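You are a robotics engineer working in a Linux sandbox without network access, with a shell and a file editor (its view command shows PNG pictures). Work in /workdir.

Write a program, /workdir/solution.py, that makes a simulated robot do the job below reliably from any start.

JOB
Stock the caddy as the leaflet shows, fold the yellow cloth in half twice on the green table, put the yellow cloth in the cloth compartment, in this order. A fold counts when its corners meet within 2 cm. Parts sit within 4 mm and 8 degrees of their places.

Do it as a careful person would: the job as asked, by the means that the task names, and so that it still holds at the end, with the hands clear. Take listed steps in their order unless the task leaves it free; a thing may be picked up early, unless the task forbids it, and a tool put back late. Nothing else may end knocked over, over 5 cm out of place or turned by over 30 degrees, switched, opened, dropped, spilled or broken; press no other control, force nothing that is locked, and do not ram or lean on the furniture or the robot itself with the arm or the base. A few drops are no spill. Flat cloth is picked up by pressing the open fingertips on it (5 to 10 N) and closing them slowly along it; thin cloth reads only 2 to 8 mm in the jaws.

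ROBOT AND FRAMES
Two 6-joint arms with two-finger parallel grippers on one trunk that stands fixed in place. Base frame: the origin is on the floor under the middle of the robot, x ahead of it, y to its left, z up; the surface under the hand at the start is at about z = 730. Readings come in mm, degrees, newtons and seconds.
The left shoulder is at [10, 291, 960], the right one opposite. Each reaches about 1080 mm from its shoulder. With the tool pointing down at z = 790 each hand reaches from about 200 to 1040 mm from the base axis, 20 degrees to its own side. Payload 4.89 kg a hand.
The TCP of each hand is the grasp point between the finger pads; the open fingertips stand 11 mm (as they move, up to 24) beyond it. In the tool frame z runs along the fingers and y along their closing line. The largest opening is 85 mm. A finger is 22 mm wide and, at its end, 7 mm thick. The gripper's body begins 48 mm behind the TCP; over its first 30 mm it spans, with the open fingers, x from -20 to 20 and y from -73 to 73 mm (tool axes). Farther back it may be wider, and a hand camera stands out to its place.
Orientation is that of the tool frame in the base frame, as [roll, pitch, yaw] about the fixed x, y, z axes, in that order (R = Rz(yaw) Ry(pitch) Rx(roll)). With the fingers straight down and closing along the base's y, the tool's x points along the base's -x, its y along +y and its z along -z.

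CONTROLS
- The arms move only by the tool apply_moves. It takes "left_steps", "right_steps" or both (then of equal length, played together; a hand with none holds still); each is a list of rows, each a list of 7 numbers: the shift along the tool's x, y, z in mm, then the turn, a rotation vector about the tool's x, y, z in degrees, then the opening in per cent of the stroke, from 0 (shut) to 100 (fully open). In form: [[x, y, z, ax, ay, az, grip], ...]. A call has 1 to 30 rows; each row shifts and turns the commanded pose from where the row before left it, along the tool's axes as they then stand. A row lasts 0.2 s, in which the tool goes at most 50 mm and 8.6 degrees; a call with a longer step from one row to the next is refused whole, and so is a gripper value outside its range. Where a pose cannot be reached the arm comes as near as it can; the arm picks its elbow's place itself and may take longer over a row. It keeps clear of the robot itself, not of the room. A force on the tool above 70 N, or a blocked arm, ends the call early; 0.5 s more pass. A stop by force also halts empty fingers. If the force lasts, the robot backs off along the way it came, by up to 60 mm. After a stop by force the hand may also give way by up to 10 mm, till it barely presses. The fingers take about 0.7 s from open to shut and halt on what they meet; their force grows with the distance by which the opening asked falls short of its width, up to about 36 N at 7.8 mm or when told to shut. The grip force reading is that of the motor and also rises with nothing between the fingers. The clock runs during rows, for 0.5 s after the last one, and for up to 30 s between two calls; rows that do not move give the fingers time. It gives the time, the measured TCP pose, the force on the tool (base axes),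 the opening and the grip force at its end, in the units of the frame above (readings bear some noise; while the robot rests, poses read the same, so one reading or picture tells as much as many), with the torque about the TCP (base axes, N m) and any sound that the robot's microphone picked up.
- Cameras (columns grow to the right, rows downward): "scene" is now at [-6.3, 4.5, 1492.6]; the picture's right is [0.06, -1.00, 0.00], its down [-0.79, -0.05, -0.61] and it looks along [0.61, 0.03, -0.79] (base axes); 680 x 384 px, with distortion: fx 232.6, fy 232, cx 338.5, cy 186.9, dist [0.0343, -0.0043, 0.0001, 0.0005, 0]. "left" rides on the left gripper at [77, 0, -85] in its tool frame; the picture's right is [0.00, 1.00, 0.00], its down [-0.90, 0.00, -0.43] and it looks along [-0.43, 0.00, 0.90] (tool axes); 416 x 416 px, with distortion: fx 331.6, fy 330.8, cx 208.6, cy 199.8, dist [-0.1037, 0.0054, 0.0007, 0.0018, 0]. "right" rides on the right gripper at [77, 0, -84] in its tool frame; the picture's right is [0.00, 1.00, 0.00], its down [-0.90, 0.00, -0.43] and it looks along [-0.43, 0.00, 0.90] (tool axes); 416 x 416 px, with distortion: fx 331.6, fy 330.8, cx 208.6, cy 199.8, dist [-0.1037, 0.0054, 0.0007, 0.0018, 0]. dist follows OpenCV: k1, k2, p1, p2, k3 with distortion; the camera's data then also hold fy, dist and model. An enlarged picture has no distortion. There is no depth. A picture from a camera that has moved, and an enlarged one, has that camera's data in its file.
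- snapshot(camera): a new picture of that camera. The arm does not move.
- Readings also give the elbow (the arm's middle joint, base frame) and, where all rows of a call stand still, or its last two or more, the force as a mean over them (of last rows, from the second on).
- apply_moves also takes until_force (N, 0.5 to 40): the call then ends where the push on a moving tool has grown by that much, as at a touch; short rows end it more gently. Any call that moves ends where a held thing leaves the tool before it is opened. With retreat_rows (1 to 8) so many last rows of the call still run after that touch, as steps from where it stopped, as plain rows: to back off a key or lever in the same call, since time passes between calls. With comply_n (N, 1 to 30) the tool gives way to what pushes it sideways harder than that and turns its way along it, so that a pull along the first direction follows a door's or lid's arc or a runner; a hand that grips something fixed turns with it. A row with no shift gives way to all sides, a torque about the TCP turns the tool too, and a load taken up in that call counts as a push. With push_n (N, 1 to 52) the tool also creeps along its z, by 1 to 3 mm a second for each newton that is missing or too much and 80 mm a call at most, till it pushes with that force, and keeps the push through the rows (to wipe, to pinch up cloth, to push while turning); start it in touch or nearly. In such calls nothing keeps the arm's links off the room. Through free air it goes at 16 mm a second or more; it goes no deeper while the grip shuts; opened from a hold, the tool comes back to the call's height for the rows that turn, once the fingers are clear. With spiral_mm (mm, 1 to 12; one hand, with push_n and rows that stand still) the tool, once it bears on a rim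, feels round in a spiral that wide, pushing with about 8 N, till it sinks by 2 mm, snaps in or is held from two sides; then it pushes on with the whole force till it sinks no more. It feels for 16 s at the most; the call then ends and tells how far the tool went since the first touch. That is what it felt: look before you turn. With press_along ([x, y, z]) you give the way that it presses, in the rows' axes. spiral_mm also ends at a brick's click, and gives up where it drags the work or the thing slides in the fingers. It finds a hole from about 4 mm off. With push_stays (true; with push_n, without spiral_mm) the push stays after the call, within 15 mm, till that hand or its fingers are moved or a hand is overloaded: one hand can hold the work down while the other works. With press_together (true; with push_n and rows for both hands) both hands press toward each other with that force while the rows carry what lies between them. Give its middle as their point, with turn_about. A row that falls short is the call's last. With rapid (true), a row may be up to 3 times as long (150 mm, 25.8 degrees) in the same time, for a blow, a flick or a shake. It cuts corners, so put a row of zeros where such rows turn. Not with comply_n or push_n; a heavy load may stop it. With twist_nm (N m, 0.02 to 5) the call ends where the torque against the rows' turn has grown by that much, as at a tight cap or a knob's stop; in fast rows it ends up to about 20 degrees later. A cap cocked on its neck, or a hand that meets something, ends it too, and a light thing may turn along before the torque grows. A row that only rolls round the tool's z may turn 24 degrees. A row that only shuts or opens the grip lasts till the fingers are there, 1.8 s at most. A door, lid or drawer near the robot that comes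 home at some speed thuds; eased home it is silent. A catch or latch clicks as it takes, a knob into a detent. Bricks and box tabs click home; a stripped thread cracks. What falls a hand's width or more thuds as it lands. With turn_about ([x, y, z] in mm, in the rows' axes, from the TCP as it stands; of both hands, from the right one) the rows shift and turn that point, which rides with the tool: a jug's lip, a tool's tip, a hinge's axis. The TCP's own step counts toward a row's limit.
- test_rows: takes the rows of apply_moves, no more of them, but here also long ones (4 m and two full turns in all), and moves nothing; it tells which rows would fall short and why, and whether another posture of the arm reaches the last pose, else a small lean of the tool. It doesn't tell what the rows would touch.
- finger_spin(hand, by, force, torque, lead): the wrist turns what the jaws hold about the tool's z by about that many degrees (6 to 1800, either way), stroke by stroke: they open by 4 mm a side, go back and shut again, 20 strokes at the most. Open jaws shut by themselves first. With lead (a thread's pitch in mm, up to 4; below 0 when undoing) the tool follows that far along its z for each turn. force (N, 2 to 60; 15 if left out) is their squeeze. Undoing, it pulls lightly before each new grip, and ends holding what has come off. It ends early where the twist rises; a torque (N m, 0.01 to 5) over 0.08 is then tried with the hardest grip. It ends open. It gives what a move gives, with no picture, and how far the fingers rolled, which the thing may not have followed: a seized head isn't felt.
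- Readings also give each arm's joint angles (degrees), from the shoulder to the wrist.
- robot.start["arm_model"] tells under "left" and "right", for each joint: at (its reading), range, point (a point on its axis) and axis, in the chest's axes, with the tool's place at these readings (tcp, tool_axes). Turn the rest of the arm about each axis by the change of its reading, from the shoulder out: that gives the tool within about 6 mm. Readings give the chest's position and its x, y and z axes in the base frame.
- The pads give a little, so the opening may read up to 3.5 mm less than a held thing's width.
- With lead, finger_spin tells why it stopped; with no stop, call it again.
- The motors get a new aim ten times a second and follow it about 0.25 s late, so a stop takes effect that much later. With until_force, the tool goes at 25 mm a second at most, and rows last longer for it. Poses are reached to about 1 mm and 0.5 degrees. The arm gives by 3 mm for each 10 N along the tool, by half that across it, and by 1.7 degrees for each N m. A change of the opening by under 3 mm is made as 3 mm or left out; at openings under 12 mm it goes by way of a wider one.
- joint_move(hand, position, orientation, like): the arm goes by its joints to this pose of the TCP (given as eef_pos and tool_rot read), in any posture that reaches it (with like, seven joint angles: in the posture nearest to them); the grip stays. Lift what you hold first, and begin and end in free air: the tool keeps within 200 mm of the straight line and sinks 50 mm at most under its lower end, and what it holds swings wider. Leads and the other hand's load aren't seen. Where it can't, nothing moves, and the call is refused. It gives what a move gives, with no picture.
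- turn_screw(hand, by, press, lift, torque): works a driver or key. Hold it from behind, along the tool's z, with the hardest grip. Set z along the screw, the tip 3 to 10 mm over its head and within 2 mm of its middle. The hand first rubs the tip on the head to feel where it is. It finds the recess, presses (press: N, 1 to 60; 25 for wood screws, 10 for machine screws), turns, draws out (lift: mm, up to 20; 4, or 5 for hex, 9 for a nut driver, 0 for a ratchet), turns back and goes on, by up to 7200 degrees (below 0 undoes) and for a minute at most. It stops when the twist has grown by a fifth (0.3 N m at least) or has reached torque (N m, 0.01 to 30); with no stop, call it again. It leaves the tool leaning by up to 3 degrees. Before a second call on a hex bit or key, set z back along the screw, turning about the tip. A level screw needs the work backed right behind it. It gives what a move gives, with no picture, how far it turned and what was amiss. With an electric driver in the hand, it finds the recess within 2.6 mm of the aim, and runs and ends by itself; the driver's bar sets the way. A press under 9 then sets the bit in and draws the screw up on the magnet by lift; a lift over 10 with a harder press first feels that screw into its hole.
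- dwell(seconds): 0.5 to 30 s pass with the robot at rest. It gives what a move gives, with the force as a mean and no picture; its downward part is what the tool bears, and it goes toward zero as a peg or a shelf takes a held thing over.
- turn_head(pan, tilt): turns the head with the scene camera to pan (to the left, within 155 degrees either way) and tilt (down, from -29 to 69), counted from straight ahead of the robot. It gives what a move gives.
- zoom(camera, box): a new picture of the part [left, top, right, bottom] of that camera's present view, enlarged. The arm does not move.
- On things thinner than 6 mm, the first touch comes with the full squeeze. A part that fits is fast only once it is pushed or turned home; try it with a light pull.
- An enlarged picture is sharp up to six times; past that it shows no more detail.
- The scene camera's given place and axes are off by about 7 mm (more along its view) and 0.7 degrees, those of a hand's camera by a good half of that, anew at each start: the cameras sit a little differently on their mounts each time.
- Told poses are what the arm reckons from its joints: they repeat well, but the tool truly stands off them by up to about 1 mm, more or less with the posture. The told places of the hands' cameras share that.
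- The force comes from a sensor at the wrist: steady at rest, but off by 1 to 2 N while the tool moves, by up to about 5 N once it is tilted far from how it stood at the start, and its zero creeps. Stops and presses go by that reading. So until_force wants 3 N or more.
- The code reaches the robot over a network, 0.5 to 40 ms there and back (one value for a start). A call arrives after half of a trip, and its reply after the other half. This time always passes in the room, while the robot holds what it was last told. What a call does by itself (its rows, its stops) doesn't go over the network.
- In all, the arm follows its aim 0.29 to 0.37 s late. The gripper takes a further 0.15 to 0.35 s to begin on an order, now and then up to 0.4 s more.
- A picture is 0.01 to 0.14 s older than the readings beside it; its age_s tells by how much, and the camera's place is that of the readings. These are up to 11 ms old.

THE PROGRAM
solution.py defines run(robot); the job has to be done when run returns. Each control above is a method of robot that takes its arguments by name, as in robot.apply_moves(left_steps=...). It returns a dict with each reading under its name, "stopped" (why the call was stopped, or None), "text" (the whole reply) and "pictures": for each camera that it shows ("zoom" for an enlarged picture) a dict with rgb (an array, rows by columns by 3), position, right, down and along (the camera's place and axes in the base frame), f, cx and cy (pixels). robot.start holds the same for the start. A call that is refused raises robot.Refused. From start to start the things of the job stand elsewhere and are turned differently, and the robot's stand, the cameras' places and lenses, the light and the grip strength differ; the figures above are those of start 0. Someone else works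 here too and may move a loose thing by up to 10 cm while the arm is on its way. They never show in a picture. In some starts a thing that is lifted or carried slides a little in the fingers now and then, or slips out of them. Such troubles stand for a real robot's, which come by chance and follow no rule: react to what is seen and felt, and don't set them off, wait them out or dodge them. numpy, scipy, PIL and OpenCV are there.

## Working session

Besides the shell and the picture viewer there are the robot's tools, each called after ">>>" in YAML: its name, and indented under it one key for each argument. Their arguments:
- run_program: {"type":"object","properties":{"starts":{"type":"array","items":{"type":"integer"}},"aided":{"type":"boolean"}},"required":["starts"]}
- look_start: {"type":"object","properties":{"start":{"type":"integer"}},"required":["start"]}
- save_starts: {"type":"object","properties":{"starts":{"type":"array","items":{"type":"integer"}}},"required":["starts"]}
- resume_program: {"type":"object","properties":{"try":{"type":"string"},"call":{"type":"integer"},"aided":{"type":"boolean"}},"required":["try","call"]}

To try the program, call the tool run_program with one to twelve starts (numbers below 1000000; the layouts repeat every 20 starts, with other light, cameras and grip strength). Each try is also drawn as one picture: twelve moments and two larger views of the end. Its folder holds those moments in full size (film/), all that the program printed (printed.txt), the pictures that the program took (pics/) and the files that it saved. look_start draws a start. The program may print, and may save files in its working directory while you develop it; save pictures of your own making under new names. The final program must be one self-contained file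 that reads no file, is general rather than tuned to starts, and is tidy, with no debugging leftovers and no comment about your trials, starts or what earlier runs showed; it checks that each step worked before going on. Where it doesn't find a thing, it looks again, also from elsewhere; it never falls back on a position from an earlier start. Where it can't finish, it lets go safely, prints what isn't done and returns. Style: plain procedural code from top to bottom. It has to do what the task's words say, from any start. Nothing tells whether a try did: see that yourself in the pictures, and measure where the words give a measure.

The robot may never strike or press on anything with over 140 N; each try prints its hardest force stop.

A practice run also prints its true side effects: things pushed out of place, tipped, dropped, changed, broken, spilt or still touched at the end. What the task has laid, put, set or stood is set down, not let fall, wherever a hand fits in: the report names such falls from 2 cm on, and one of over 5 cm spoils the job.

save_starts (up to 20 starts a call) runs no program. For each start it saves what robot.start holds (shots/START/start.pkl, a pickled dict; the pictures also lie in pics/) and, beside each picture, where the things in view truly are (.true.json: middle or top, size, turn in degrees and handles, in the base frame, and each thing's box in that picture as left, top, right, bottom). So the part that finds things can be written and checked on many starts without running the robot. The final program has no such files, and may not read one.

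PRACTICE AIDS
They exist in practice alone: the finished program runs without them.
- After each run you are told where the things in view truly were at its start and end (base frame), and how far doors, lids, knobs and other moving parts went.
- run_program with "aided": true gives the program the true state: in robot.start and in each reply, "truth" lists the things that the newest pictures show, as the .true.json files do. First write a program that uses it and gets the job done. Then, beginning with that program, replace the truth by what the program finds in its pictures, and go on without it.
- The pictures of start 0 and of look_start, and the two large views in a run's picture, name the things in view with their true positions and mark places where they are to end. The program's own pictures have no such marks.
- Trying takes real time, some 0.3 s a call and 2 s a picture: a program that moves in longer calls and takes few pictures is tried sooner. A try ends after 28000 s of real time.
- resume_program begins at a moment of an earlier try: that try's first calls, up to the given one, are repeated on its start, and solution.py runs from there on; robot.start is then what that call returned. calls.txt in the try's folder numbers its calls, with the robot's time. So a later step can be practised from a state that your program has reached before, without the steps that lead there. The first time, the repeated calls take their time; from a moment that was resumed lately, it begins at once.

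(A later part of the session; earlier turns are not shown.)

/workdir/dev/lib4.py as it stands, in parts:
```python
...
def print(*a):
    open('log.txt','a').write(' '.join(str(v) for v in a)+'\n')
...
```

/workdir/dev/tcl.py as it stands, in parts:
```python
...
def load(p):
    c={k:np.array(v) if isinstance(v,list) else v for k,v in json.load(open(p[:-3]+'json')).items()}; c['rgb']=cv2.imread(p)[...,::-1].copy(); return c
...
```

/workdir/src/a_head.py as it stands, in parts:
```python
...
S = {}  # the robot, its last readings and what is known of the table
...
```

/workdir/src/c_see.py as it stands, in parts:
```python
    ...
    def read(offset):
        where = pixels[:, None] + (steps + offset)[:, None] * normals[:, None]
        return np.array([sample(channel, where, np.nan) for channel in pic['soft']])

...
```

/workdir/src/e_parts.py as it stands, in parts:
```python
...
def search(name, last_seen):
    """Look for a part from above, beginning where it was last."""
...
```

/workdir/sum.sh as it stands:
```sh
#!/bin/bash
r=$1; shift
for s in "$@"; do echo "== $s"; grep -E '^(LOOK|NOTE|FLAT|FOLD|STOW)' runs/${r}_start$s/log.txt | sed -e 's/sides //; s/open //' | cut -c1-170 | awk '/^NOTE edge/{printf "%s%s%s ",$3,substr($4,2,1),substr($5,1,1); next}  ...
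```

```bash
cd /workdir && cat src/d_find.py | sed -n 1,266p | grep -n "def " ; python3 - <<'E'
import re
t=open('src/d_find.py').read()
for n in ('table_bounds','in_caddy','fit_caddy','match_rims','rim_points'):
    m=re.search(r'^def %s\(.*?(?=^def |^@|\Z)'%n,t,re.S|re.M)
    if m: print(m.group(0))
E
for r in 059 060 061; do ls runs/${r}_*; grep -v '^#' runs/${r}_*/log.txt | cut -c1-230; done; cat dev/x.py
```

```text
4:def caddy_rims():
23:def in_caddy(points, caddy=None):
29:def spot_caddy(pic, around, half):
46:def match_rims(pic, caddy, half, angles=(0,)):
58:def trace_rims(pic, caddy, span):
70:def rim_errors(pic, caddy, traced):
75:def fit_caddy(pic, caddy):
85:def fit_mount(pics, caddy):
93:        def errors(x):
101:def table_bounds(pic, caddy):
110:def find_leaflet(pic, caddy):
125:def height(name):
129:def radius(name):
133:def middle(name, pose):
137:def pieces(name):
148:def silhouette(pic, name, pose, count):
172:def likeness(pic, name, pose, shifts):
186:def rests(name, fallen):
198:def on_free_table(points):
208:def blank_out(pic, name, pose):
216:def spot_part(pic, name, around, half, fallen=False):
234:def fit_state(pic, name, posed, state, spread):
243:        def pixels(x):
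250:        def errors(x):
258:def fit_resting(pic, name, pose):
262:    def posed(x):
def table_bounds(pic, caddy):
    """The green top's near edge (its green front shows before it), and its right and left edges."""
    xs, ys = np.arange(-350, 600, 4.0) + caddy[0], np.arange(-600, 950, 4.0) + caddy[1]
    points = np.stack([*np.meshgrid(xs, ys, indexing='ij'), np.full((len(xs), len(ys)), TABLE)], -1)
    green = sample(coloured(pic, 'table'), project(pic, points)) > 0.5
    rows, columns = (np.flatnonzero(green.sum(axis) > 0.4 * green.sum(axis).max()) for axis in (1, 0))
    return xs[rows[0]] + 17, ys[columns[0]], ys[columns[-1]]



def in_caddy(points, caddy=None):
    """Points of the caddy's frame in the base frame. The caddy's pose is its x, y and turn."""
    caddy = S['caddy'] if caddy is None else caddy
    return flat(caddy, TABLE) + np.asarray(points, float) @ spin(caddy[2]).T



def fit_caddy(pic, caddy):
    """The caddy's exact pose, and how many rim points bear it out."""
    for span in (2.5, 1.5):
        traced = trace_rims(pic, caddy, span)
        if len(traced[0]) < 20:
            return caddy, 0
        caddy = least_squares(lambda pose: rim_errors(pic, pose, traced), caddy, loss='cauchy', f_scale=0.3).x
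    return caddy, int((abs(rim_errors(pic, caddy, traced)) < 0.5).sum())



def match_rims(pic, caddy, half, angles=(0,)):
    """The pose near the given one that lays the caddy's rims on the picture's thin bright lines."""
    light = tones(pic)[2]
    size = 2 * int(3 * pic['f'] / norm(in_caddy([0, 0, 0], caddy) - pic['position'])) + 3
    lines = np.minimum(cv2.morphologyEx(light, cv2.MORPH_TOPHAT, np.ones((size, size))), 0.25)
    lines = cv2.GaussianBlur(lines, (0, 0), 1)
    shifts, points = grid(half, max(1.5, half / 50)), caddy_rims()[0]
    scores = np.array([sweep(pic, lines, in_caddy(points, caddy + [0, 0, a]), shifts) for a in angles])
    a, i = np.unravel_index(scores.argmax(), scores.shape)
    return caddy + shifts[i] + [0, 0, angles[a]]



calls.txt
film
film.png
log.txt
looks.pkl
pics
printed.txt
solution.py
top01__run_co.png
top02_module.png
top03_module.png
x01.png
x02.png
x03.png
x04.png
x05.png
x06.png
x07.png
x08.png
x09.png
x50.png
NOTE 20:59:47
NOTE variant 0
LOOK 1 _run_co t 224.8 open 0.25 sides [136.9 134.4 135.0 135.3] miss [1.5 1.41 3.7 2.0] gaps (21 12 15 9 16 15)
T patted   t 235.2 tip [642 476 45] w 0.00 F [0.00 -0.10 -0.10] M [0.01 0.00 -0.02] | ( 638  484   1) ( 653  479  10) ( 641  485   8) ( 647  484   2) max 18 open 0.27
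T pressed  t 244.2 tip [640 403 3] w 76.8 F [-0.60 0.00 4.1] M [0.04 -0.06 0.00] | ( 638  484   1) ( 653  479  10) ( 640  485   6) ( 647  484   2) max 18 open 0.27
T slid     t 248.6 tip [597 402 3] w 76.8 F [1.6 0.00 2.5] M [0.04 0.07 -0.01] | ( 516  400  -1) ( 522  413   9) ( 516  402   8) ( 516  409   0) max 17 open 0.26
LOOK 2 module t 254.2 open 0.25 sides [136.1 136.4 138.3 137.1] miss [0.83 1.7 1.7 8.0] gaps (21 13 13 9 12 15)
T tip [516.7 404.4] 548.7
T below    t 259.7 tip [539 405 -1] w 80.4 F [2.2 0.30 0.00] M [-0.06 0.21 -0.03] | ( 516  400  -4) ( 522  414  10) ( 515  403   8) ( 516  409  -3) max 21 open 0.26
T scooped  t 263.1 tip [580 404 30] w 80.4 F [1.9 0.20 -0.40] M [-0.03 0.15 -0.07] | ( 538  398  29) ( 551  414  41) ( 557  403  44) ( 534  409  29) max 28 open 0.25
T shut     t 265.8 tip [550 405 9] w 3.2 F [3.6 0.50 2.4] M [-0.08 0.16 -0.05] | ( 535  398  29) ( 533  410  35) ( 535  401  31) ( 534  416  32) max 18 open 0.25
T shut2    t 267.8 tip [550 405 9] w 3.2 F [3.6 0.50 2.6] M [-0.08 0.17 -0.06] | ( 535  398  29) ( 533  410  35) ( 535  401  31) ( 534  416  32) max 18 open 0.25
T lift     t 272.4 tip [613 404 125] w 3.2 F [1.10 0.60 -0.60] M [-0.09 0.07 -0.07] | ( 605  398 149) ( 606  409 155) ( 606  401 151) ( 605  415 152) max 17 open 0.13
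T hang     t 280.0 tip [773 -55 168] w 3.2 F [0.30 0.30 -0.20] M [-0.03 0.01 0.05] | ( 771  -52 194) ( 774  -58 199) ( 770  -53 195) ( 783  -64 197) max 17 open 0.10
T centre [770.0 -57.0 116.0] [771.1 -56.0]
T laid     t 284.4 tip [868 55 14] w 3.2 F [-2.2 -1.9 4.6] M [-0.26 0.08 0.05] | ( 871   66  38) ( 875   61  44) ( 870   65  40) ( 883   54  42) max 17 open 0.24
T free     t 288.3 tip [883 69 118] w 20.3 F [0.80 0.10 -0.60] M [0.00 0.09 0.00] | ( 891   83  10) ( 895   71  25) ( 894   77  27) ( 900   79  13) max 20 open 0.26
T patted   t 297.2 tip [880 67 45] w 0.00 F [0.20 0.80 -0.80] M [-0.12 0.02 -0.01] | ( 892   83   8) ( 898   71  17) ( 895   81  19) ( 902   82  10) max 16 open 0.26
LOOK 3 module t 301.1 open 0.25 sides [139.7 132.8 135.1 134.1] miss [3.8 0.47 5.6 1.8] gaps (16 11 11 10 12 14)
T centre [13.7 7.9]
calls.txt
film
film.png
log.txt
looks.pkl
pics
printed.txt
solution.py
top01__run_co.png
top02_module.png
top03_module.png
x01.png
x02.png
x03.png
x04.png
x05.png
x06.png
x07.png
x08.png
x09.png
x50.png
NOTE 21:05:33
NOTE variant 1
LOOK 1 _run_co t 224.8 open 0.25 sides [136.9 134.4 135.0 135.3] miss [1.5 1.41 3.7 2.0] gaps (21 12 15 9 16 15)
T patted   t 235.2 tip [643 476 46] w 0.00 F [0.10 0.30 -0.20] M [-0.05 0.02 -0.01] | ( 636  485   1) ( 652  479  12) ( 631  484   4) ( 645  484   2) max 23 open 0.27
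T pressed  t 244.2 tip [640 402 3] w 76.8 F [-0.40 -0.30 2.2] M [0.06 -0.08 0.02] | ( 636  484   1) ( 653  478  13) ( 635  481  17) ( 645  484   2) max 22 open 0.27
T slid     t 248.7 tip [592 402 3] w 76.8 F [1.40 -0.90 3.1] M [0.03 0.03 0.00] | ( 509  397  -8) ( 515  412  13) ( 510  396  14) ( 510  406  -6) max 26 open 0.26
LOOK 2 module t 254.3 open 0.25 sides [136.7 136.3 136.8 137.2] miss [1.23 2.4 0.86 8.2] gaps (25 18 18 8 17 20)
T tip [510.7 401.6] 548.7
T below    t 259.7 tip [529 402 5] w 80.4 F [2.6 0.60 0.10] M [-0.07 0.21 -0.08] | ( 510  397 -10) ( 515  412  10) ( 507  396   7) ( 511  405  -8) max 25 open 0.27
T scooped  t 263.4 tip [576 401 35] w 80.4 F [2.8 0.80 -0.40] M [-0.10 0.19 -0.13] | ( 535  397  21) ( 543  416  50) ( 527  394  48) ( 534  405  23) max 36 open 0.25
T shut     t 266.1 tip [550 402 10] w 3.2 F [3.3 0.80 2.0] M [-0.09 0.04 -0.05] | ( 529  398  30) ( 529  415  33) ( 521  406  39) ( 532  416  27) max 19 open 0.25
T shut2    t 268.1 tip [550 402 9] w 3.2 F [3.3 0.70 2.0] M [-0.07 0.00 -0.03] | ( 529  398  29) ( 529  415  33) ( 521  406  39) ( 532  416  26) max 20 open 0.25
T lift     t 272.8 tip [614 401 126] w 3.2 F [1.00 0.10 -0.50] M [-0.01 0.06 -0.01] | ( 602  398 152) ( 604  415 154) ( 599  406 164) ( 604  415 149) max 18 open 0.13
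T hang     t 280.5 tip [773 -56 162] w 3.2 F [0.00 0.30 -0.40] M [-0.05 -0.02 0.06] | ( 774  -55 192) ( 781  -65 192) ( 776  -59 203) ( 786  -67 187) max 20 open 0.09
T centre [776.0 -55.0 110.0] [771.1 -56.0]
T laid     t 284.8 tip [865 50 15] w 3.6 F [-2.6 -1.00 4.6] M [-0.30 0.06 0.08] | ( 872   63  40) ( 879   54  44) ( 877   64  52) ( 883   49  39) max 21 open 0.23
T free     t 289.0 tip [879 65 119] w 20.3 F [-0.10 -0.10 -0.50] M [0.00 -0.02 -0.05] | ( 888   82  11) ( 894   64  22) ( 892   76  29) ( 899   70  18) max 22 open 0.25
T patted   t 297.7 tip [876 63 45] w 0.00 F [-0.50 0.10 -0.50] M [-0.02 -0.08 -0.03] | ( 891   82   9) ( 895   64  16) ( 893   79  18) ( 899   74  18) max 20 open 0.25
LOOK 3 module t 301.4 open 0.25 sides [140.2 132.5 133.4 133.3] miss [3.0 0.82 1.9 3.6] gaps (20 15 8 14 10 11)
T centre [11.7 2.6]
calls.txt
film
film.png
log.txt
pics
printed.txt
solution.py

def _resume(robot):
    begin(robot); call('snapshot',camera='left')
    S.update(caddy=np.array([703.2,-39.8,0.03]),table=(502.2,-439.8,704.2),leaflet=(np.array([931.2,36.2,730.0]),7.5),mount={'left':np.array([0.84,1.43,2.3,0.10,0.14,-0.41]),'right':np.array([2.3,-1.7,1.6,-0.34,-0.29,-0.11])}); _stocked(); log('NOTE',_tm.strftime('%X')); S['flat']=False
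def T(tag,h='left'):
    O=_corners(); p,R=measured(h); f=p+R[:,2]*finger_length(width(h))
    log('T',tag.ljust(8),'t',S['reply']['time'],'tip',(f-[0,0,730]).round().astype(int),'w',width(h),'F',force(h),'M',np.array(S['reply'][h+'_ft_torque']),'|',*['(%4d %4d %3d)'%(c[0],c[1],c[2]-730) for c in O],'max',max(_gaps()),'open',_T['yellow cloth']['lies_open'])
_SN=[0]
def P(tag,cam='left'):
    _SN[0]+=1; im=call('snapshot',camera=cam)['pictures'][cam]['rgb'][...,::-1].copy(); cv2.putText(im,tag,(4,16),0,.6,(255,255,255),2); cv2.imwrite(f'x{_SN[0]:02d}.png',im)
def slide_fingers(shifts, first, last, rise, pace=6, ease=2):
    openings = [*np.linspace(first, max(last, 12), int(abs(last - first) / pace) + 1)[1:], last, last, last]
    ways = {}
    for hand, shift in shifts.items():
        p, R = S['aim'][hand]; shift=np.append(shift,0)[:3]
        ways[hand] = [(p + shift * (opening - first) / (last - first) + UP * np.interp(opening, (12, 24), (ease, 0)) -
                       0.85 * (finger_length(opening) - finger_length(first)) * R[:, 2], R, opening) for opening in openings]
        ways[hand].append((ways[hand][-1][0] + UP * rise,))
    move(ways)
def fold2_one(strip,off=58,opening=64,N=8):
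    c=corners_of(strip); angle=heading(c[2]-c[1]); spot=(c[1]+c[2])/2+off*way(angle+90)
    start=np.array([S['table'][0]+170,work_area()[1]-80]); holds={'left':down(-90)}; ahead=way(270)
    pinch({'left':(spot,down(angle-90),(0,0))},opening,N,5); T('pinch2')
    carry_cloth([holding_at(holds,0,spot,130,angle),holding_at(holds,0,start,125)],step=30,wait=2); T('hang2')
    L=98; path=[(0,L-3,0),(0.28,L-22,0),(0.78,38,24),(1,12,40)]
    carry_cloth([holding_at(holds,0,start-s*143*ahead,z,90,tipped(ahead,l)) for s,z,l in path],step=18,wait=1); T('laid2')
    back=flat(-ahead)*52
    move({'left':[(shifted('left',UP*4),None,14),(None,),(None,),(shifted('left',back+UP*24),),(shifted('left',back+UP*120),)]},step=20); T('free2')
def plow(edge,inward,opening,out,roll,N,steps=False,yaw=None):
    spot=edge+(opening/2-out)*inward; yaw=heading(inward)-90 if yaw is None else yaw
    R=tipped(inward,roll)@down(yaw)
    move({'left':approach('left',spot,R,opening)},wait=1)
    press({'left':spot},N,(opening/2+8)*np.sin(np.radians(roll))); T('pressed')
    d=flat(inward)-UP*np.sin(np.radians(roll))
    if steps:
        P('pressed')
        for a,b in ((opening,opening-14),(opening-14,opening-28)):
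            slide_fingers({'left':d*(a-b)/2},a,b,0); T('part'); P('part')
        opening-=28
    slide_fingers({'left':d*opening/2},opening,0,0,ease=1); T('shut'); P('shut')
def lay_held(end,ahead,L,floor=0):
    """the held edge ends at end; the cloth lies ahead of it"""
    holds={'left':down(-90)}; a=heading(ahead); f=fingertips('left')[:2]; R=S['aim']['left'][1]
    carry_cloth([{'left':stretched_to('left',f+s*ahead,z,down(heading(R[:,1])-90))} for s,z in((0,12),(35,70),(95,L+45))]+[holding_at(holds,0,end+(L+25)*ahead,L+45,a)],step=25,wait=2); T('hang'); P('hang')
    carry_cloth([holding_at(holds,0,end+b*ahead,z+floor,a) for b,z in((L+22,L+2),(L-8,L-14),(40,45),(0,10))],step=18,wait=1); T('laid'); P('laid')
def release():
    move({'left':[(shifted('left',UP*2),None,18),(None,),(None,),(None,),(lifted('left',110),)]},step=15); T('free'); P('free')
def hem_edge(q,inset):
    c=corners_of(q); along=unit(c[1]-c[0]); inward=way(heading(along)+90)
    far=(q[0]@along).max(); near=q[0][abs(q[0]@along-(far-inset))<25]
    return (far-inset)*along+(near@inward).min()*inward,inward
def _variant(n):
    import os
    try:
        f='/tmp/variant_%s'%_KEY; k=int(open(f).read()) if os.path.exists(f) else 0; open(f,'w').write(str(k+1))
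    except Exception as e: k=os.urandom(1)[0]
    log('NOTE variant',k); return k%n
def pat(spot,yaw,N=6):
    R=down(yaw); move({'left':[(None,R,0),fingertips_at(spot,45,R),(None,),(None,),fingertips_at(spot,12,R)]},step=20,wait=1)
    press({'left':spot},N,5); T('patted'); go('left',lifted('left',110),opening=40); T('off'); P('off')
def tip_of(q,outward): return q[0][np.argmax(q[0]@outward)]
def carry_corner(ahead,end,L):
    R=down(heading(S['aim']['left'][1][:,1])-90); f=fingertips('left')[:2]; st=lambda p,z:{'left':stretched_to('left',p,z,R)}
    carry_cloth([st(f+s*ahead,z) for s,z in((0,12),(0.3*L,0.6*L),(0.8*L,L+25))]+[st(end+(L+25)*ahead,L+25)],step=25,wait=2); T('hang'); P('hang')
    carry_cloth([st(end+b*ahead,z) for b,z in((L+22,L+2),(L-8,L-14),(0.4*L,0.42*L),(0,8))],step=18,wait=1); T('laid'); P('laid')
def fold2_b(strip,off=66,opening=64,N=20,sweep=0,L=105,pace=5):
    c=corners_of(strip); angle=heading(c[2]-c[1]); spot=(c[1]+c[2])/2+off*way(angle+90)
    start=np.array([S['table'][0]+170,work_area()[1]-110]); holds={'left':down(-90)}; ahead=way(90)
    pinch({'left':(spot,down(angle-90),(0,0))},opening,N,pace); T('pinch2')
    carry_cloth([holding_at(holds,0,spot,175,angle),holding_at(holds,0,start,175)],step=30,wait=3); T('hang2')
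    path=[(0,L+55,0),(30,L+27,0),(90+sweep,L,0),(135+sweep,L*.8,0),(175+sweep,L*.55,10),(210+sweep,L*.3,26),(232+sweep,12,40)]
    carry_cloth([holding_at(holds,0,start+s*ahead,z,90,tipped(-ahead,l)) for s,z,l in path[:3]],step=18); T('swept')
    carry_cloth([holding_at(holds,0,start+s*ahead,z,90,tipped(-ahead,l)) for s,z,l in path[3:]],step=18,wait=1); T('laid2')
    back=flat(ahead)*(20+opening/2)
    move({'left':[(shifted('left',UP*4),None,14),(None,),(None,),(shifted('left',back+UP*24),),(shifted('left',back+UP*120),)]},step=20); T('free2')

def squeeze(tip,inward,depth=30,yaw=None):
    spot=tip+depth*inward; R=down(heading(inward)-180 if yaw is None else yaw)
    move({'left':approach('left',spot,R,84)},wait=1); press({'left':spot},8); slide_fingers({'left':0*inward},84,0,0,pace=9,ease=1); T('squeezed')
def relay(ahead,end,L,sweep):
    R=down(heading(S['aim']['left'][1][:,1])-90); f=fingertips('left')[:2]; st=lambda p,z:{'left':stretched_to('left',p,z,R)}
    path=[(L+sweep+60,L+25),(L+sweep+35,L),(L+20,L-18),(0.45*L,0.42*L),(0,8)]
    carry_cloth([st(f+s*ahead,z) for s,z in((0,12),(0.3*L,0.6*L),(0.8*L,L+25))]+[st(end+path[0][0]*ahead,L+25)],step=25,wait=4); T('hang'); P('hang')
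    carry_cloth([st(end+b*ahead,z) for b,z in path[1:]],step=18,wait=1); T('laid')
def iron1(corner,inward,depth,floor=6,N=6):
    spot=corner+depth*inward; yaw=wrap(heading(inward)+90+30,180)-30; R=down(yaw)
    move({'left':[(lifted('left',50),None,0),fingertips_at(spot,50,R),(None,),fingertips_at(spot,22,R)]},step=30,wait=1)
    press({'left':spot},N,floor); slide_fingers({'left':-36*inward},0,72,45,8); T('ironed'); P('ironed')
def hover_plow(a,b,z,opening=40):
    yaw=wrap(heading(b-a)+30,180)-30; R=down(yaw)
    move({'left':[(lifted('left',70),None,opening),fingertips_at(a,70,R,opening),fingertips_at(a,z+8,R,opening),fingertips_at(a+15*unit(b-a),z,R,opening)]},step=30,wait=1); P('behind')
    move({'left':[fingertips_at(b,z,R,opening),fingertips_at(b,50,R,opening)]},step=14); T('plowed'); P('plowed')
def carry_over(goal,short,lean,yaw,direction=None):
    f=fingertips('left')[:2]; R=down(heading(S['aim']['left'][1][:,1])-90); u=unit(goal-f); D=norm(goal-f)-short; d=u if direction is None else direction
    st=lambda s,z,k:{'left':stretched_to('left',f+s*D*u,z,tipped(-d,k*lean)@spin(k*yaw)@R)}
    carry_cloth([st(0,12,0),st(0.2,55,0.3),st(0.45,88,0.8),st(0.7,68,1)],step=20); T('half'); P('half')
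    carry_cloth([st(0.9,32,1),st(1,12,1)],step=14,wait=1); T('laid'); P('laid')
    move({'left':[(shifted('left',UP*3),None,16),(None,),(None,),(None,),(shifted('left',flat(d)*35+UP*6),),(shifted('left',flat(d)*45+UP*70),)]},step=12); T('free'); P('free')
```

```bash
cd /workdir && ls runs/060_start17/pics | head -40; cat dev/mock.py; grep -n "" runs/060_start17/solution.py | tail -22 | cut -c1-260
```

```text
129_left.json
129_left.png
130_left.json
130_left.png
131_left.json
131_left.png
138_left.json
138_left.png
150_left.json
150_left.png
152_left.json
152_left.png
154_left.json
154_left.png
158_left.json
158_left.png
161_left.json
161_left.png
164_left.json
164_left.png
165_scene.json
165_scene.png
166_zoom.json
166_zoom.png
168_left.json
168_left.png
170_left.json
170_left.png
179_left.json
179_left.png
181_left.json
181_left.png
import pickle,json,cv2,numpy as np,sys,os,glob
from scipy.spatial.transform import Rotation as Rot
class Mock:
    class Refused(Exception): pass
    def __init__(s,start,pics):
        s.start=pickle.load(open(f'/workdir/shots/{start}/start.pkl','rb')); s.T=list(pickle.load(open('/workdir/dev/layouts.pkl','rb'))[start].values()); s.start['truth']=s.T
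        s.r={k:v for k,v in s.start.items() if k!='pictures'}; s.pics=pics; s.n=0
        s.P={h:(np.array(s.r[h+'_eef_pos']),Rot.from_euler('xyz',s.r[h+'_tool_rot'],degrees=True).as_matrix()) for h in('left','right')}
    def apply_moves(s,**kw):
        s.r=dict(s.r,stopped=None,text='')
        for h in s.P:
            p,R=s.P[h]; rows=kw.get(h+'_steps',[]); assert len(rows)<=30
            for w in rows:
                assert np.linalg.norm(w[:3])<=(150 if kw.get("rapid") else 50) and np.linalg.norm(w[3:6])<=8.6 and 0<=w[6]<=100,w
                p=p+R@w[:3]; R=R@Rot.from_rotvec(np.radians(w[3:6])).as_matrix(); s.r[h+'_width']=max(2,w[6]*.85)
            s.P[h]=p,R; s.r[h+'_eef_pos']=list(p); s.r[h+'_tool_rot']=list(Rot.from_matrix(R).as_euler('xyz',degrees=True)); s.r[h+'_grasp_force']=36
            s.r[h+'_ft_force']=[0,0,max(0,755-p[2])*3]
        s.r['time']+=.5+.2*max(len(kw.get(h+'_steps',[])) for h in s.P); return s.r
    def snapshot(s,camera):
        p=s.pics[min(s.n,len(s.pics)-1)]; s.n+=camera=='left'; c={k:np.array(v) if isinstance(v,list) else v for k,v in json.load(open(p[:-3]+'json')).items()}; c['rgb']=cv2.imread(p)[...,::-1].copy()
        return dict(s.r,pictures={camera:c})
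    def zoom(s,camera,box): return dict(s.r,pictures={"zoom":s.snapshot("scene")["pictures"]["scene"]})
if __name__=='__main__':
    os.makedirs('/tmp/mock',exist_ok=True); os.chdir('/tmp/mock'); open('log.txt','w'); G={}; exec(open('/workdir/solution.py').read(),G)
    G['run'](Mock(10,sorted(glob.glob('/workdir/runs/008_start10/pics/*left.png'))[1:])); print(open('log.txt').read())
1843:    move({'left':[at(edge-1,6,o) for o in np.linspace(80,14,8)[1:]]+[(*at(edge-1,6,6)[:2],0),(None,),(None,)]}); T('shut'); call('dwell',seconds=1.5); T('shut2'); P('shut')
1844:    return np.array([edge,tip[1]])
1845:def stow3(spot,lean0,lean,shift,L):
1846:    go('right',np.array([500,-330,TABLE+300.]),down()); out=way(S['caddy'][2]+45); centre=in_caddy(COMPARTMENT)[:2]; end=centre+(L-95)*out+[4,0]; A=down(heading(out)-90)
1847:    st=lambda p,z,R:{'left':stretched_to('left',p,z,R)}
1848:    start=end-(L-2)*out+[shift,0]
1849:    carry_cloth([st(spot+[x,0],z,tipped([1,0],k*lean0)@down(90)) for x,z,k in((15,45,1),(65,125,0.5))],step=25); T('lift'); P('lift')
1850:    carry_cloth([st(spot+[130,0],L+55,down(90)),st(start+[30,110],L+60,down(0)),st(start,L+55,A),st(start,L+12,A)],step=25,wait=3); T('hang'); P('hang'); log('T centre',np.array(_T['yellow cloth']['centre'])-[0,0,730],start)
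1851:    cv2.imwrite('x50.png',cv2.resize(head_picture(flat(centre,TABLE+80),330)['rgb'][...,::-1],(416,416))) if head_picture() else 0
1852:    carry_cloth([st(start+s*(end-start),6+z,tipped(-out,k*lean)@A) for s,z,k in((0.12,L-10,0),(0.42,0.76*L,0.3),(0.72,0.45*L,0.7),(0.92,0.18*L,1),(1,8,1))],step=16,wait=1); T('laid'); P('laid')
1853:    move({'left':[(shifted('left',UP*3),None,20),(None,),(None,),stretched_to('left',end+20*out,32,S['aim']['left'][1]),stretched_to('left',end+32*out,60,A),stretched_to('left',end+20*out,120,A)]},step=10); T('free'); P('free')
1854:    return end,out
1855:_KEY='k'
1856:def run(robot):
1857:    _resume(robot); W=work_area(); v=_variant(2)
1858:    q=cloth_in(snapshot('left'),W,330,1,8)
1859:    over,lean0,lean=[(36,35,20),(42,45,30)][v]
1860:    c=corners_of(q,-48); pat2(c[3]+14*unit(c[1]-c[3]),0,6)
1861:    slide_to_edge(q,over); q=look_at_cloth(W+[-110,80],6)
1862:    end,out=stow3(scoop(q,lean0),lean0,lean,14,190-over+4)
1863:    pat2(end+18*out,-45,12)
1864:    q=look_at_cloth(in_caddy(COMPARTMENT)[:2],14); log('T centre',q[1].mean(0)-in_caddy(COMPARTMENT)[:2])
```

```bash
cd /workdir && python3 - <<'E'
import pickle,glob,json
# true near edge vs S['table'][0] across runs
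import re
for d in sorted(glob.glob('runs/031_start*')+glob.glob('runs/025_start*')):
    t=open(d+'/log.txt').read(); m=re.search(r'table_bounds -> \((.*)\)',t)
    s=int(d.split('start')[1]); 
    f=glob.glob(f'shots/{s%20}/pics/*scene.true.json')
    T=json.load(open(f[0])) if f else []
    T=T if isinstance(T,list) else T.get('things',T)
    g=[x for x in T if 'green' in x['name']]
    print(d,m and m.group(1),g and {k:g[0][k] for k in g[0] if k in('top','size','yaw','centre')})
E
```

```text
runs/025_start0 410.6 -536.2 587.8 {'top': [748.0, 28.0, 730.0], 'size': [1125.0, 680.0], 'yaw': -90.0}
runs/025_start1 455.8 -490.5 645.5 {'top': [798.0, 77.0, 730.0], 'size': [1125.0, 680.0], 'yaw': -90.0}
runs/025_start11 355.6 -452.7 695.3 {'top': [698.0, 127.0, 730.0], 'size': [1125.0, 680.0], 'yaw': -90.0}
runs/025_start13 543.7 -406.7 761.3 {'top': [898.0, 177.0, 730.0], 'size': [1125.0, 680.0], 'yaw': -90.0}
runs/025_start17 548.7 -393.9 758.1 {'top': [898.0, 177.0, 730.0], 'size': [1125.0, 680.0], 'yaw': -90.0}
runs/025_start18 552.2 -441.1 686.9 {'top': [898.0, 127.0, 730.0], 'size': [1125.0, 680.0], 'yaw': -90.0}
runs/025_start2 405.7 -491.4 636.6 {'top': [748.0, 77.0, 730.0], 'size': [1125.0, 680.0], 'yaw': -90.0}
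runs/025_start3 456.7 -490.6 641.4 {'top': [798.0, 77.0, 730.0], 'size': [1125.0, 680.0], 'yaw': -90.0}
runs/025_start4 455.6 -539.3 584.7 {'top': [798.0, 28.0, 730.0], 'size': [1125.0, 680.0], 'yaw': -90.0}
runs/025_start5 502.2 -439.8 704.2 {'top': [848.0, 127.0, 730.0], 'size': [1125.0, 680.0], 'yaw': -90.0}
runs/025_start7 405.4 -537.3 594.7 {'top': [748.0, 27.0, 730.0], 'size': [1125.0, 680.0], 'yaw': -90.0}
runs/025_start9 548.0 -540.2 587.8 {'top': [898.0, 28.0, 730.0], 'size': [1125.0, 680.0], 'yaw': -90.0}
runs/031_start0 410.5 -536.3 587.7 {'top': [748.0, 28.0, 730.0], 'size': [1125.0, 680.0], 'yaw': -90.0}
runs/031_start1 456.0 -490.8 649.2 {'top': [798.0, 77.0, 730.0], 'size': [1125.0, 680.0], 'yaw': -90.0}
runs/031_start11 355.5 -452.7 695.3 {'top': [698.0, 127.0, 730.0], 'size': [1125.0, 680.0], 'yaw': -90.0}
runs/031_start13 543.9 -406.8 761.2 {'top': [898.0, 177.0, 730.0], 'size': [1125.0, 680.0], 'yaw': -90.0}
runs/031_start16 455.9 -444.0 684.0 {'top': [798.0, 127.0, 730.0], 'size': [1125.0, 680.0], 'yaw': -90.0}
runs/031_start17 548.7 -394.1 757.9 {'top': [898.0, 177.0, 730.0], 'size': [1125.0, 680.0], 'yaw': -90.0}
runs/031_start19 506.0 -535.6 588.4 {'top': [848.0, 27.0, 730.0], 'size': [1125.0, 680.0], 'yaw': -90.0}
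runs/031_start2 405.7 -491.5 636.5 {'top': [748.0, 77.0, 730.0], 'size': [1125.0, 680.0], 'yaw': -90.0}
runs/031_start3 456.4 -490.7 641.3 {'top': [798.0, 77.0, 730.0], 'size': [1125.0, 680.0], 'yaw': -90.0}
runs/031_start4 455.5 -539.3 580.7 {'top': [798.0, 28.0, 730.0], 'size': [1125.0, 680.0], 'yaw': -90.0}
runs/031_start6 406.8 -491.2 660.8 {'top': [748.0, 77.0, 730.0], 'size': [1125.0, 680.0], 'yaw': -90.0}
runs/031_start7 405.2 -536.9 595.1 {'top': [748.0, 27.0, 730.0], 'size': [1125.0, 680.0], 'yaw': -90.0}
```

```bash
cd /workdir && python3 - <<'E'
import cv2,numpy as np
ims=[cv2.imread(f'runs/060_start17/pics/{k}_left.png') for k in (130,150,152,154,181)]
cv2.imwrite('pics/m.png',np.hstack([cv2.resize(i,(330,330),interpolation=cv2.INTER_AREA) for i in ims]))
E
```

```text
(no output)
```

View /workdir/pics/m.png

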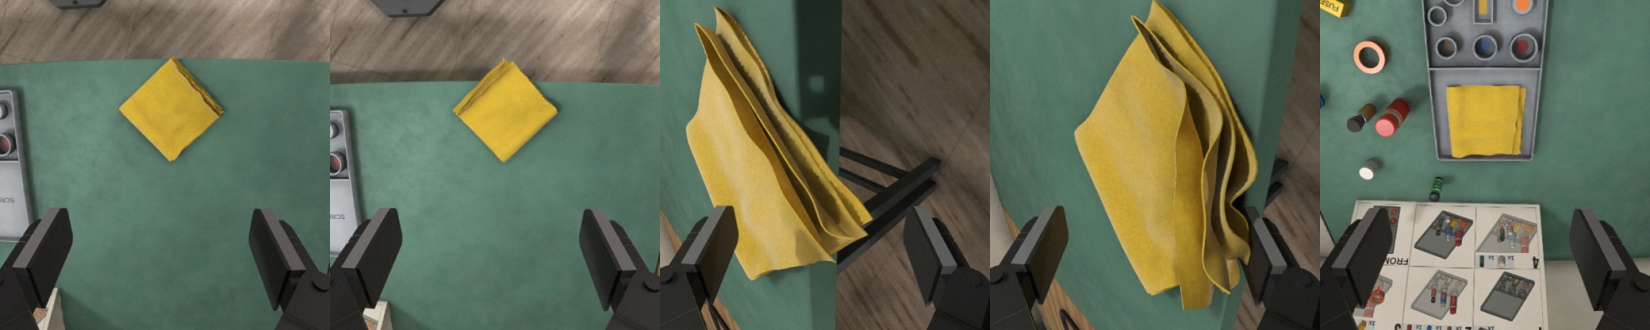

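```bash
cd /workdir && cat dev/flat4.py | cut -c1-240; ./sum.sh 031 0 1 2 3 4 6 7 11 13 16 17 19 | cut -c1-260
```

```text
def rel(tag,size=380):
    P=np.mean([tips(h) for h in HANDS if S['r'][h+'_width']<15] or [tips('left')],0)
    t=truth(zoom_at([P[0]-40,P[1],(P[2]+730)/2],size),'yellow cloth')
    if t: print(tag,'tips',[tips(h).round().astype(int).tolist() for h in HANDS],'corners',np.array(t['own_corners']).astype(int).tolist())
    return t
def kite(k,A):
    d,_=inward(k,A,30); q=A+d*22; x=S['front']+200; y=S['wall']
    best=min(((pinch_pose('left',q,d,t,(x,y+70))[0]+abs(wrap(heading(d)+t-90))/100,t) for t in(0,45,-45,90,-90)))
    turn=best[1]; c,R=pinch_pose('left',q,d,turn,(x,y+70))
    if R is None: return None
    g=grab({'left':(q,d,R)},'kite',w=38)
    if not g: letgo(['left']); return None
    R1=Rz(turn)@upright(R)
    move(left=[leaned('left',q,200,upright(R)),leaned('left',(x,y+580),390,R1)],wait=1)
    rel('kitehang',520)
    move(left=[leaned('left',(x,y+480),345,R1),leaned('left',(x,y+130),30,R1),leaned('left',(x,y+75),10,R1)],step=35)
    letgo(['left'])
    return np.array([x,y+55])
def span_path(D,mid,z,yaws,head=90):
    return {h:leaned(h,np.array(mid)+s*way(head)*D/2,z,down(yaws[h]+head-90)) for h,s in zip(HANDS,(1,-1))}
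def carry(*ps,**kw): return move(**{h:[p[h] for p in ps] for h in HANDS},**kw)
def plan_edge(k,a,b,exact=False):
    "a for the left hand, b for the right"
    v=unit(a-b); head=wrap(heading(v)-80)+80
    if not -12<head<165: return None
    u=np.array([-v[1],v[0]]); s=-1
    if (k.mean(0)-a)@u>0: u=-u; s=1
    spec={}; cost=abs(head-80)/120
    for h,q,e in(('left',a,1),('right',b,-1)):
        d=unit(-u-e*v) if exact else inward(k,q)[0]; q=q+d*(28 if exact else 24)
        c,R=pinch_pose(h,q,d,90-head,(S['front']+180,S['wall']+187+e*115),slack=15 if exact else 45)
        if R is None: return None
        spec[h]=(q,d,R); cost+=c
    return cost,spec,head,s
def take_edge(plan,tag,x,z,w):
    _,spec,head,s=plan; v=way(head)
    g=grab(spec,tag,pull={'left':-v*10,'right':v*10},w=w)
    if len(g)<2: letgo(HANDS); return None
    if tag=='fold': rel('pinched',330)
    a,b=g['left'][0],g['right'][0]; D=norm(a-b)-14; m=(a+b)/2
    yaws={h:heading(g[h][1][:2,1])-90+90-head for h in HANDS}; e=np.array([x,S['wall']+187])
    n=int(abs(head-90)/30)+1
    carry(span_path(D,m,110,yaws,head),*[span_path(D,m+(e-m)*f,110+(z-110)*min(1,1.5*f),yaws,head+(90-head)*f) for f in np.arange(1,n+1)/n])
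    return D,yaws,e[1]
def taut(D):
    pl,pr=S['cmd']['left'][0],S['cmd']['right'][0]; e=max(10,(320-D)/2)
    move(left=[(pl+[0,e,0],)],right=[(pr-[0,e,0],)],step=4,until_force=3)
    S['cmd']={h:pose(h) for h in HANDS}; D=tips('left')[1]-tips('right')[1]; print('span',round(D),S['r']['left_width'],S['r']['right_width'])
    return D-5
def farthest(): return min(S['front']+355,60+np.sqrt(1005**2-(S['wall']+72+420)**2))
def stretch(plan):
    s=plan[3]; x0,x1=(S['front']+5,farthest()-15) if s>0 else (farthest()+10,S['front']+45)
    r=take_edge(plan,'edge',x0,275,38)
    if r is None: return []
    D,yaws,y=r; D=taut(D); print('D',round(r[0]),round(D),'dir',s); rel('hang',420)
    P=lambda x,z:span_path(D,(x,y),z,yaws)
    carry(P(x0+s*25,245),P(x0+s*85,205),P(x1-s*30,22),P(x1,8),step=30)
    held=[tips(h)[:2] for h in HANDS]
    letgo(HANDS)
    return held
def edges(k,held,A):
    V=vertices(k); out=[]; p=lambda v:max(0,v)
    if A is not None:
        A=min((q for q,c in V),key=lambda q:norm(q-A)); C=max((q for q,c in V),key=lambda q:norm(q-A))
    for i,(a,ca) in enumerate(V):
        for j,(b,cb) in enumerate(V):
            L=norm(a-b)
            if L<180 or L>335: continue
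            e=(b-a)/L; o=(k-a)@[-e[1],e[0]]; o*=np.sign(o.mean())
            c=ca+cb+p(264-L)/30+p(L-282)/25+p(-o.min()-10)/12
            if A is not None:
                if a is not A and b is not A: c+=3
                else: c-=ca if a is A else cb; c+=2*(L>290 and (a is C or b is C))
            c+=[0,.5,3][sum(any(norm(q-h)<45 for h in held) for q in(a,b))]
            if c<9:
                pl=plan_edge(k,a,b)
                if pl: out.append((c+pl[0],pl,a,b))
    return sorted(out,key=lambda e:e[0])
def square(k):
    V=[q for q,c in vertices(k) if c<1.2]
    if len(V)<4 or area(k)<.83: return None
    V=np.array(sorted(V,key=lambda q:-norm(q-k.mean(0)))[:4]); V=V[np.argsort([wrap(heading(q-k.mean(0))) for q in V])]
    L=np.linalg.norm(V-np.roll(V,1,0),axis=1); print('sides',L.round())
    return V if L.min()>245 and L.max()<292 else None
def flatten(mid):
    held=[]; A=None; best=0; stale=0
    for n in range(8):
        k,t=look(mid,f's{n}'); mid=[S['front']+190,S['wall']+200]
        V=square(k)
        if V is not None: return k,V
        E=edges(k,held,A); print('best',[(round(e[0],1),e[2],e[3]) for e in E[:3]])
        if E and E[0][0]<(8 if A is not None or area(k)>.5 else 3):
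            held=stretch(E[0][1]); A=None
        else:
            A=min(vertices(k),key=lambda v:v[1]-norm(v[0]-k.mean(0))/40+3*any(norm(v[0]-p)<45 for p in held+[A] if p is not None))[0]
            A=kite(k,A); held=[]
    return None,None
def gaps(t):
    O=np.array(t['own_corners']); return [int(np.linalg.norm(O[i]-O[j])) for i in range(4) for j in range(i)]
def snap(h,tag):
    r=call('snapshot',camera=h); cv2.imwrite(f'cam_{tag}_{h}.png',r['pictures'][h]['rgb'][...,::-1]); return r
def fold1(k,V):
    plan=plan_edge(k,V[3],V[0],True)
    if plan is None: print('no plan'); return
    x0=S['front']+10; r=take_edge(plan,'fold',x0,265,44)
    if r is None: return
    D,yaws,y=r; D=taut(D); P=lambda x,z:span_path(D,(x,y),z,yaws)
    carry(P(x0+25,240),P(x0+90,195),P(x0+200,110),P(x0+260,90),step=28)
    t=rel('half',330)
    carry(P(x0+200,85),P(x0+150,55),step=25,wait=1)
    for h in HANDS: t=truth(snap(h,'before1'),'yellow cloth') or t
    rel('before',330)
    O=np.array(t['own_corners']); O=O[np.argsort(O[:,2])[:2],:2]; b,a=O[np.argsort(O[:,1])]; head=heading(a-b); e=(a+b)/2+way(head-90)*19
    carry(span_path(D,e+[25,0],28,yaws,head),span_path(D,e,6,yaws,head),step=20,wait=1)
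    for h in HANDS: snap(h,'held1')
    rel('held',330)
    letgo(HANDS)
    return True
def fold2(k):
    box=cv2.boxPoints(cv2.minAreaRect(k.astype(np.float32))).astype(float)
    i=np.argsort(box[:,1]); a=box[i[:2]].mean(0); b=box[i[2:]].mean(0); u=unit(a-b); v=np.array([-u[1],u[0]])
    R=down(heading(v)); g=grab({'left':(a-u*29,-u,R)},'fold2_')
    if not g: return
    snap('left','pinched2'); rel('pinched2',330)
    x,y=S['front']+170,S['wall']+70; P=lambda yy,z,xx=x,R=down():leaned('left',(xx,yy),z,R)
    move(left=[leaned('left',g['left'][0],100,R),P(y,250)],wait=2)
    rel('hang2',400)
    move(left=[P(y+25,220),P(y+90,180),P(y+200,100),P(y+260,85)],step=28)
    rel('half2',330)
    move(left=[P(y+200,80),P(y+150,55)],step=25,wait=1); t=truth(snap('left','before2'),'yellow cloth'); rel('before2',330)
    O=np.array(t['own_corners']); O=O[np.argsort(O[:,1])[:2],:2].mean(0)
    move(left=[P(O[1]+33,28,O[0]+68),P(O[1]+8,8,O[0]+68)],step=20,wait=1)
    snap('left','held2'); rel('held2',330); letgo(['left'])
    return True
def stow(k):
    box=cv2.boxPoints(cv2.minAreaRect(k.astype(np.float32))).astype(float)
    i=np.argsort(box[:,1]); a=box[i[:2]].mean(0); b=box[i[2:]].mean(0); u=unit(a-b); v=np.array([-u[1],u[0]])
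    R=down(heading(v)); g=grab({'left':(a-u*33-v*12,-u,R)},'stow_',w=50)
    if not g: return
    cx,cy=S['caddy']; x=cx+66-12; P=lambda yy,z:leaned('left',(x,yy),z,down())
    move(left=[leaned('left',g['left'][0],180,R),P(cy+75,180)],wait=2); rel('hang3',300)
    move(left=[P(cy+72,118),P(cy+50,95),P(cy-40,32),P(cy-60,20)],step=20); rel('held3',300)
    letgo(['left'],28)
def run(robot):
    begin(robot)
    c=cloth(robot.start); cad=truth(robot.start,'grey caddy')['centre']
    S['caddy']=cad[:2]; S['front']=cad[0]-195; S['wall']=cad[1]+93
    I=np.eye(3); S['boxes']=[(np.array([*cad[:2],744]),np.array([155,93,14]),I),(np.array([cad[0]-50,cad[1],785]),np.array([20,80,48]),I),
      (np.array([cad[0]+194+48+10,cad[1]+120,862]),np.array([10,210,141]),Rot.from_euler('y',20,degrees=True).as_matrix())]
    k,V=flatten(c['centre']); W=[S['front']+170,S['wall']+200]
    if k is None: return
    print('FLAT',S['r']['time'],gaps(S['yellow cloth']))
    if not fold1(k,V): return
    k,t=look(W,'fold1'); print('FOLD1',gaps(t))
    if not fold2(k): return
    k,t=look(W,'fold2'); print('FOLD2',gaps(t))
    stow(k)
    k,t=look([cad[0]+66,cad[1]+40],'stow'); print('STOW',gaps(t))
== 0
v9 1 0.32|2 0.45|1tt 3 0.43|4 0.33|1tt 5 0.32|6 0.37|1tt 7 0.52|-1rt 8 0.94|1rr 9 0.90|-1rr 10 0.96|SQ -6.2 11 0.99|1rr 12 0.92|-1rr 13 0.95|FLAT 410.9 (256 256 266 269 375 365) 5.0
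14 0.51|FOLD1 453.9 (11 260 30 270 270 260)
15 0.27|FOLD2 498.2 (14 27 32 21 16 9) ((3 4 4) (3 -9 -1) (-2 18 -1) (-5 -14 -2))
16 0.26|FOLD3 32 526.8 (46 48 29 21 10 37) ((-4 14 2) (13 -29 -1) (5 18 1) (-14 -4 -2))
17 0.24|STOW False 32 555.9 (61 52 34 37 10 58) ((5 22 -4) (16 -36 12) (6 12 -4) (-26 1 -5)) [70.8 11.1 4.8]
== 1
v0 1 0.21|2 0.45|1tt 3 0.44|-1rt 4 0.82|1rr 5 0.94|-1rr 6 0.98|SQ 5.0 7 0.98|1rr 8 0.96|-1rr 9 0.96|FLAT 274.6 (261 272 271 261 381 372) 4.4
10 0.47|FOLD1 321.7 (9 272 11 275 281 267)
11 0.26|FOLD2 366.6 (13 13 32 32 23 25) ((9 11 0) (-1 3 2) (-13 6 0) (5 -21 -1))
12 0.26|FOLD3 44 394.7 (18 8 38 31 23 30) ((13 4 0) (-5 6 2) (-8 13 0) (0 -24 0))
13 0.27|FOLD4 32 422.3 (23 41 53 12 51 16) ((18 0 -1) (-2 -11 3) (-28 21 0) (14 -11 -1))
14 0.27|STOW False 44 450.3 (17 53 64 8 66 12) ((20 -6 0) (3 -8 0) (-37 26 2) (14 -12 -2)) [46.0 53.2 2.5]
== 2
v11 1 0.19|2 0.33|1rt 3 0.58|-1rr 4 0.86|1rr 5 0.90|-1rr 6 0.79|-1rr 7 0.96|1rr 8 0.90|-1rr 9 0.92|1rr 10 0.91|-1rr 11 0.88|1rr 12 0.91|SQ 17.7 NOTE dev cap
== 3
v10 1 0.28|2 0.40|1tt 3 0.34|4 0.37|-1tt 5 0.65|1tt 6 0.91|-1rr 7 0.93|1rr 8 0.96|-1rr 9 0.94|1rr 10 0.88|-1rr 11 0.94|SQ 9.5 12 0.96|SQ -12.5 13 0.95|FLAT 397.9 (232 236 268 271 388 318) 16.9
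14 0.49|FOLD1 441.7 (30 253 8 275 282 246)
15 0.26|FOLD2 484.9 (58 55 31 21 21 39) ((18 11 -1) (-26 -26 1) (0 22 2) (8 -8 -2))
16 0.28|FOLD3 44 512.1 (77 52 62 19 64 63) ((32 -16 -1) (-43 3 1) (-3 37 1) (14 -23 -1))
17 0.27|STOW True 32 539.0 (85 63 82 17 83 74) ((23 -34 -2) (-43 20 0) (13 48 -1) (7 -34 3)) [61.6 15.8 3.0]
== 4
v0 1 0.22|2 0.49|3 0.49|-1rt 4 0.47|5 0.39|1tt 6 0.69|-1rt 7 0.94|1rr 8 0.94|-1rr 9 0.95|1rr 10 0.98|FLAT 301.1 (270 269 273 273 386 381) -3.3
11 0.50|FOLD1 344.6 (275 3 275 3 278 273)
12 0.25|FOLD2 395.2 (63 50 25 2 27 63) ((21 2 -2) (-38 -20 2) (-2 15 1) (20 4 -2))
13 0.25|FOLD3 44 421.6 (63 56 36 4 41 61) ((21 -10 -2) (-42 -8 2) (2 26 2) (19 -6 -2))
14 0.24|FOLD4 32 448.8 (80 72 33 8 39 73) ((26 -8 -2) (-54 -13 0) (8 26 2) (20 -5 -2))
15 0.18|STOW False 44 476.2 (65 57 29 3 32 63) ((22 -2 0) (-41 -19 1) (0 21 0) (19 -1 0)) [4.5 50.1 1.25]
== 6
v3 1 0.26|2 0.45|-1tt 3 0.14|4 0.20|5 0.56|-1tr 6 0.78|1rr 7 0.92|-1rr 8 0.97|SQ 5.8 9 0.97|SQ -6.9 10 0.99|FLAT 266.5 (272 269 268 276 380 388) 7.2
11 0.49|FOLD1 306.3 (8 271 13 277 276 273)
12 0.26|FOLD2 347.4 (23 18 27 7 26 27) ((10 -2 -3) (-10 8 -7) (-12 4 10) (10 -8 0))
13 0.29|FOLD3 32 372.3 (110 17 107 9 100 116) ((29 -42 -3) (-31 50 -3) (-23 43 10) (26 -51 -3))
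14 0.29|FOLD4 44 397.3 (84 35 119 5 115 88) ((27 -40 -4) (-14 32 -4) (-38 54 10) (26 -46 -4))
15 0.25|STOW False 32 423.4 (68 25 108 21 87 89) ((16 -29 -4) (-14 32 -4) (-30 44 12) (28 -46 -4)) [46.7 27.6 5.0]
== 7
v1 1 0.23|2 0.45|3 0.44|-1tt 4 0.73|-1rr 5 0.92|1rr 6 0.99|-1rr 7 0.92|1rr 8 0.90|-1rr 9 0.90|1rr 10 0.93|-1rr 11 0.93|1rr 12 0.89|NOTE dev cap
== 11
v2 1 0.22|2 0.42|-1tt 3 0.51|1rt 4 0.88|-1rr 5 0.90|1rr 6 0.89|-1rr 7 0.96|SQ 15.2 8 0.97|SQ -13.4 9 0.97|FLAT 264.0 (268 269 267 269 391 367) 13.5
10 0.50|FOLD1 289.5 (32 269 29 265 291 244)
11 0.26|FOLD2 332.0 (24 22 12 29 28 13) ((15 -12 1) (-8 -6 3) (1 12 -3) (-9 6 -1))
12 0.26|FOLD3 44 355.7 (25 36 19 43 45 24) ((16 -21 0) (-6 -12 -3) (2 22 3) (-12 11 -1))
13 0.27|FOLD4 32 381.1 (39 47 28 48 51 24) ((22 -23 2) (-16 -14 -2) (8 26 3) (-14 10 -3))
14 0.14|15 0.25|STOW True 44 403.3 (33 44 28 45 47 23) ((18 -21 3) (-13 -13 -3) (9 25 3) (-14 10 -4)) [-103.5 343.9 -0.25]
== 13
v3 1 0.20|2 0.44|-1tt 3 0.62|-1rr 4 0.84|1rr 5 0.91|-1rr 6 0.95|1rr 7 0.89|-1rr 8 0.95|1rr 9 0.88|-1rr 10 0.91|SQ 8.1 11 0.93|SQ -5.3 12 0.96|FLAT 369.9 (276 267 260 241 380 358) 7.6
13 0.50|FOLD1 412.4 (277 14 265 22 271 269)
14 0.27|FOLD2 455.9 (32 8 51 23 30 50) ((9 -6 5) (-10 16 -6) (-3 20 -5) (5 -30 7))
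15 0.26|FOLD3 32 483.0 (29 9 49 22 28 49) ((5 -7 4) (-9 16 -8) (0 18 -6) (5 -28 10))
16 0.22|STOW False 32 509.4 (33 21 48 20 30 45) ((11 -4 4) (-19 6 -7) (-3 20 -7) (12 -23 9)) [29.4 58.5 7.8]
== 16
v7 1 0.24|2 0.33|-1rt 3 0.38|4 0.35|1tr 5 0.34|6 0.41|-1tt 7 0.82|1rr 8 0.93|-1rr 9 0.94|1rr 10 0.94|-1rr 11 0.91|1rr 12 0.90|SQ 5.7 13 0.95|SQ -9.6 14 0.95|FLAT 426.9 (263 262 260 266 388 355) 12.4
15 0.49|FOLD1 468.1 (26 261 18 269 283 247)
16 0.27|FOLD2 514.4 (20 47 39 16 40 23) ((-9 8 -4) (-16 -11 -1) (30 -1 -6) (-5 5 11))
17 0.27|FOLD3 32 540.7 (21 51 44 20 46 24) ((-9 10 -6) (-18 -8 -1) (33 -8 -5) (-5 6 13))
18 0.25|STOW True 44 568.6 (25 45 41 19 38 23) ((-6 11 -6) (-15 -12 0) (29 -3 -6) (-7 5 12)) [49.4 50.1 7.5]
== 17
v8 1 0.20|2 0.43|1tt 3 0.63|-1rt 4 0.94|SQ -13.4 5 0.99|FLAT 150.2 (272 273 272 267 386 381) 4.2
6 0.50|FOLD1 195.7 (275 9 271 12 282 264)
7 0.26|FOLD2 237.7 (25 9 16 21 23 10) ((12 -12 -4) (-6 6 1) (2 6 7) (-8 -2 -4))
8 0.26|FOLD3 44 265.1 (30 16 19 28 44 9) ((22 -11 -6) (-6 -2 2) (-13 11 8) (-2 3 -5))
9 0.26|FOLD4 32 292.8 (29 16 24 19 42 14) ((21 -3 -5) (-7 -5 2) (-18 6 7) (3 3 -4))
10 0.25|STOW True 44 322.2 (28 27 28 17 45 17) ((21 -1 -4) (-4 -11 2) (-22 9 4) (4 3 -4)) [49.1 66.2 4.5]
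== 19
v7 1 0.27|2 0.31|1tt 3 0.44|4 0.34|-1tt 5 0.35|6 0.42|1tt 7 0.40|-1tr 8 0.95|SQ -6.8 9 0.96|SQ 7.8 10 0.98|FLAT 268.0 (255 271 266 268 393 356) -8.3
11 0.50|FOLD1 311.3 (20 270 25 267 287 250)
12 0.27|FOLD2 352.7 (4 36 42 18 39 17) ((-3 9 7) (-3 5 6) (21 -18 -7) (-14 5 -7))
13 0.25|FOLD3 32 378.7 (17 33 55 19 48 29) ((0 15 4) (4 -1 6) (14 -30 -6) (-16 16 -6))
14 0.25|FOLD4 44 404.0 (17 38 58 16 53 24) ((-3 17 3) (1 1 6) (19 -31 -4) (-17 14 -4))
15 0.24|STOW True 44 431.1 (17 39 66 30 53 34) ((-2 16 6) (2 0 6) (28 -26 -6) (-28 10 -7)) [50.5 45.0 6.8]
```

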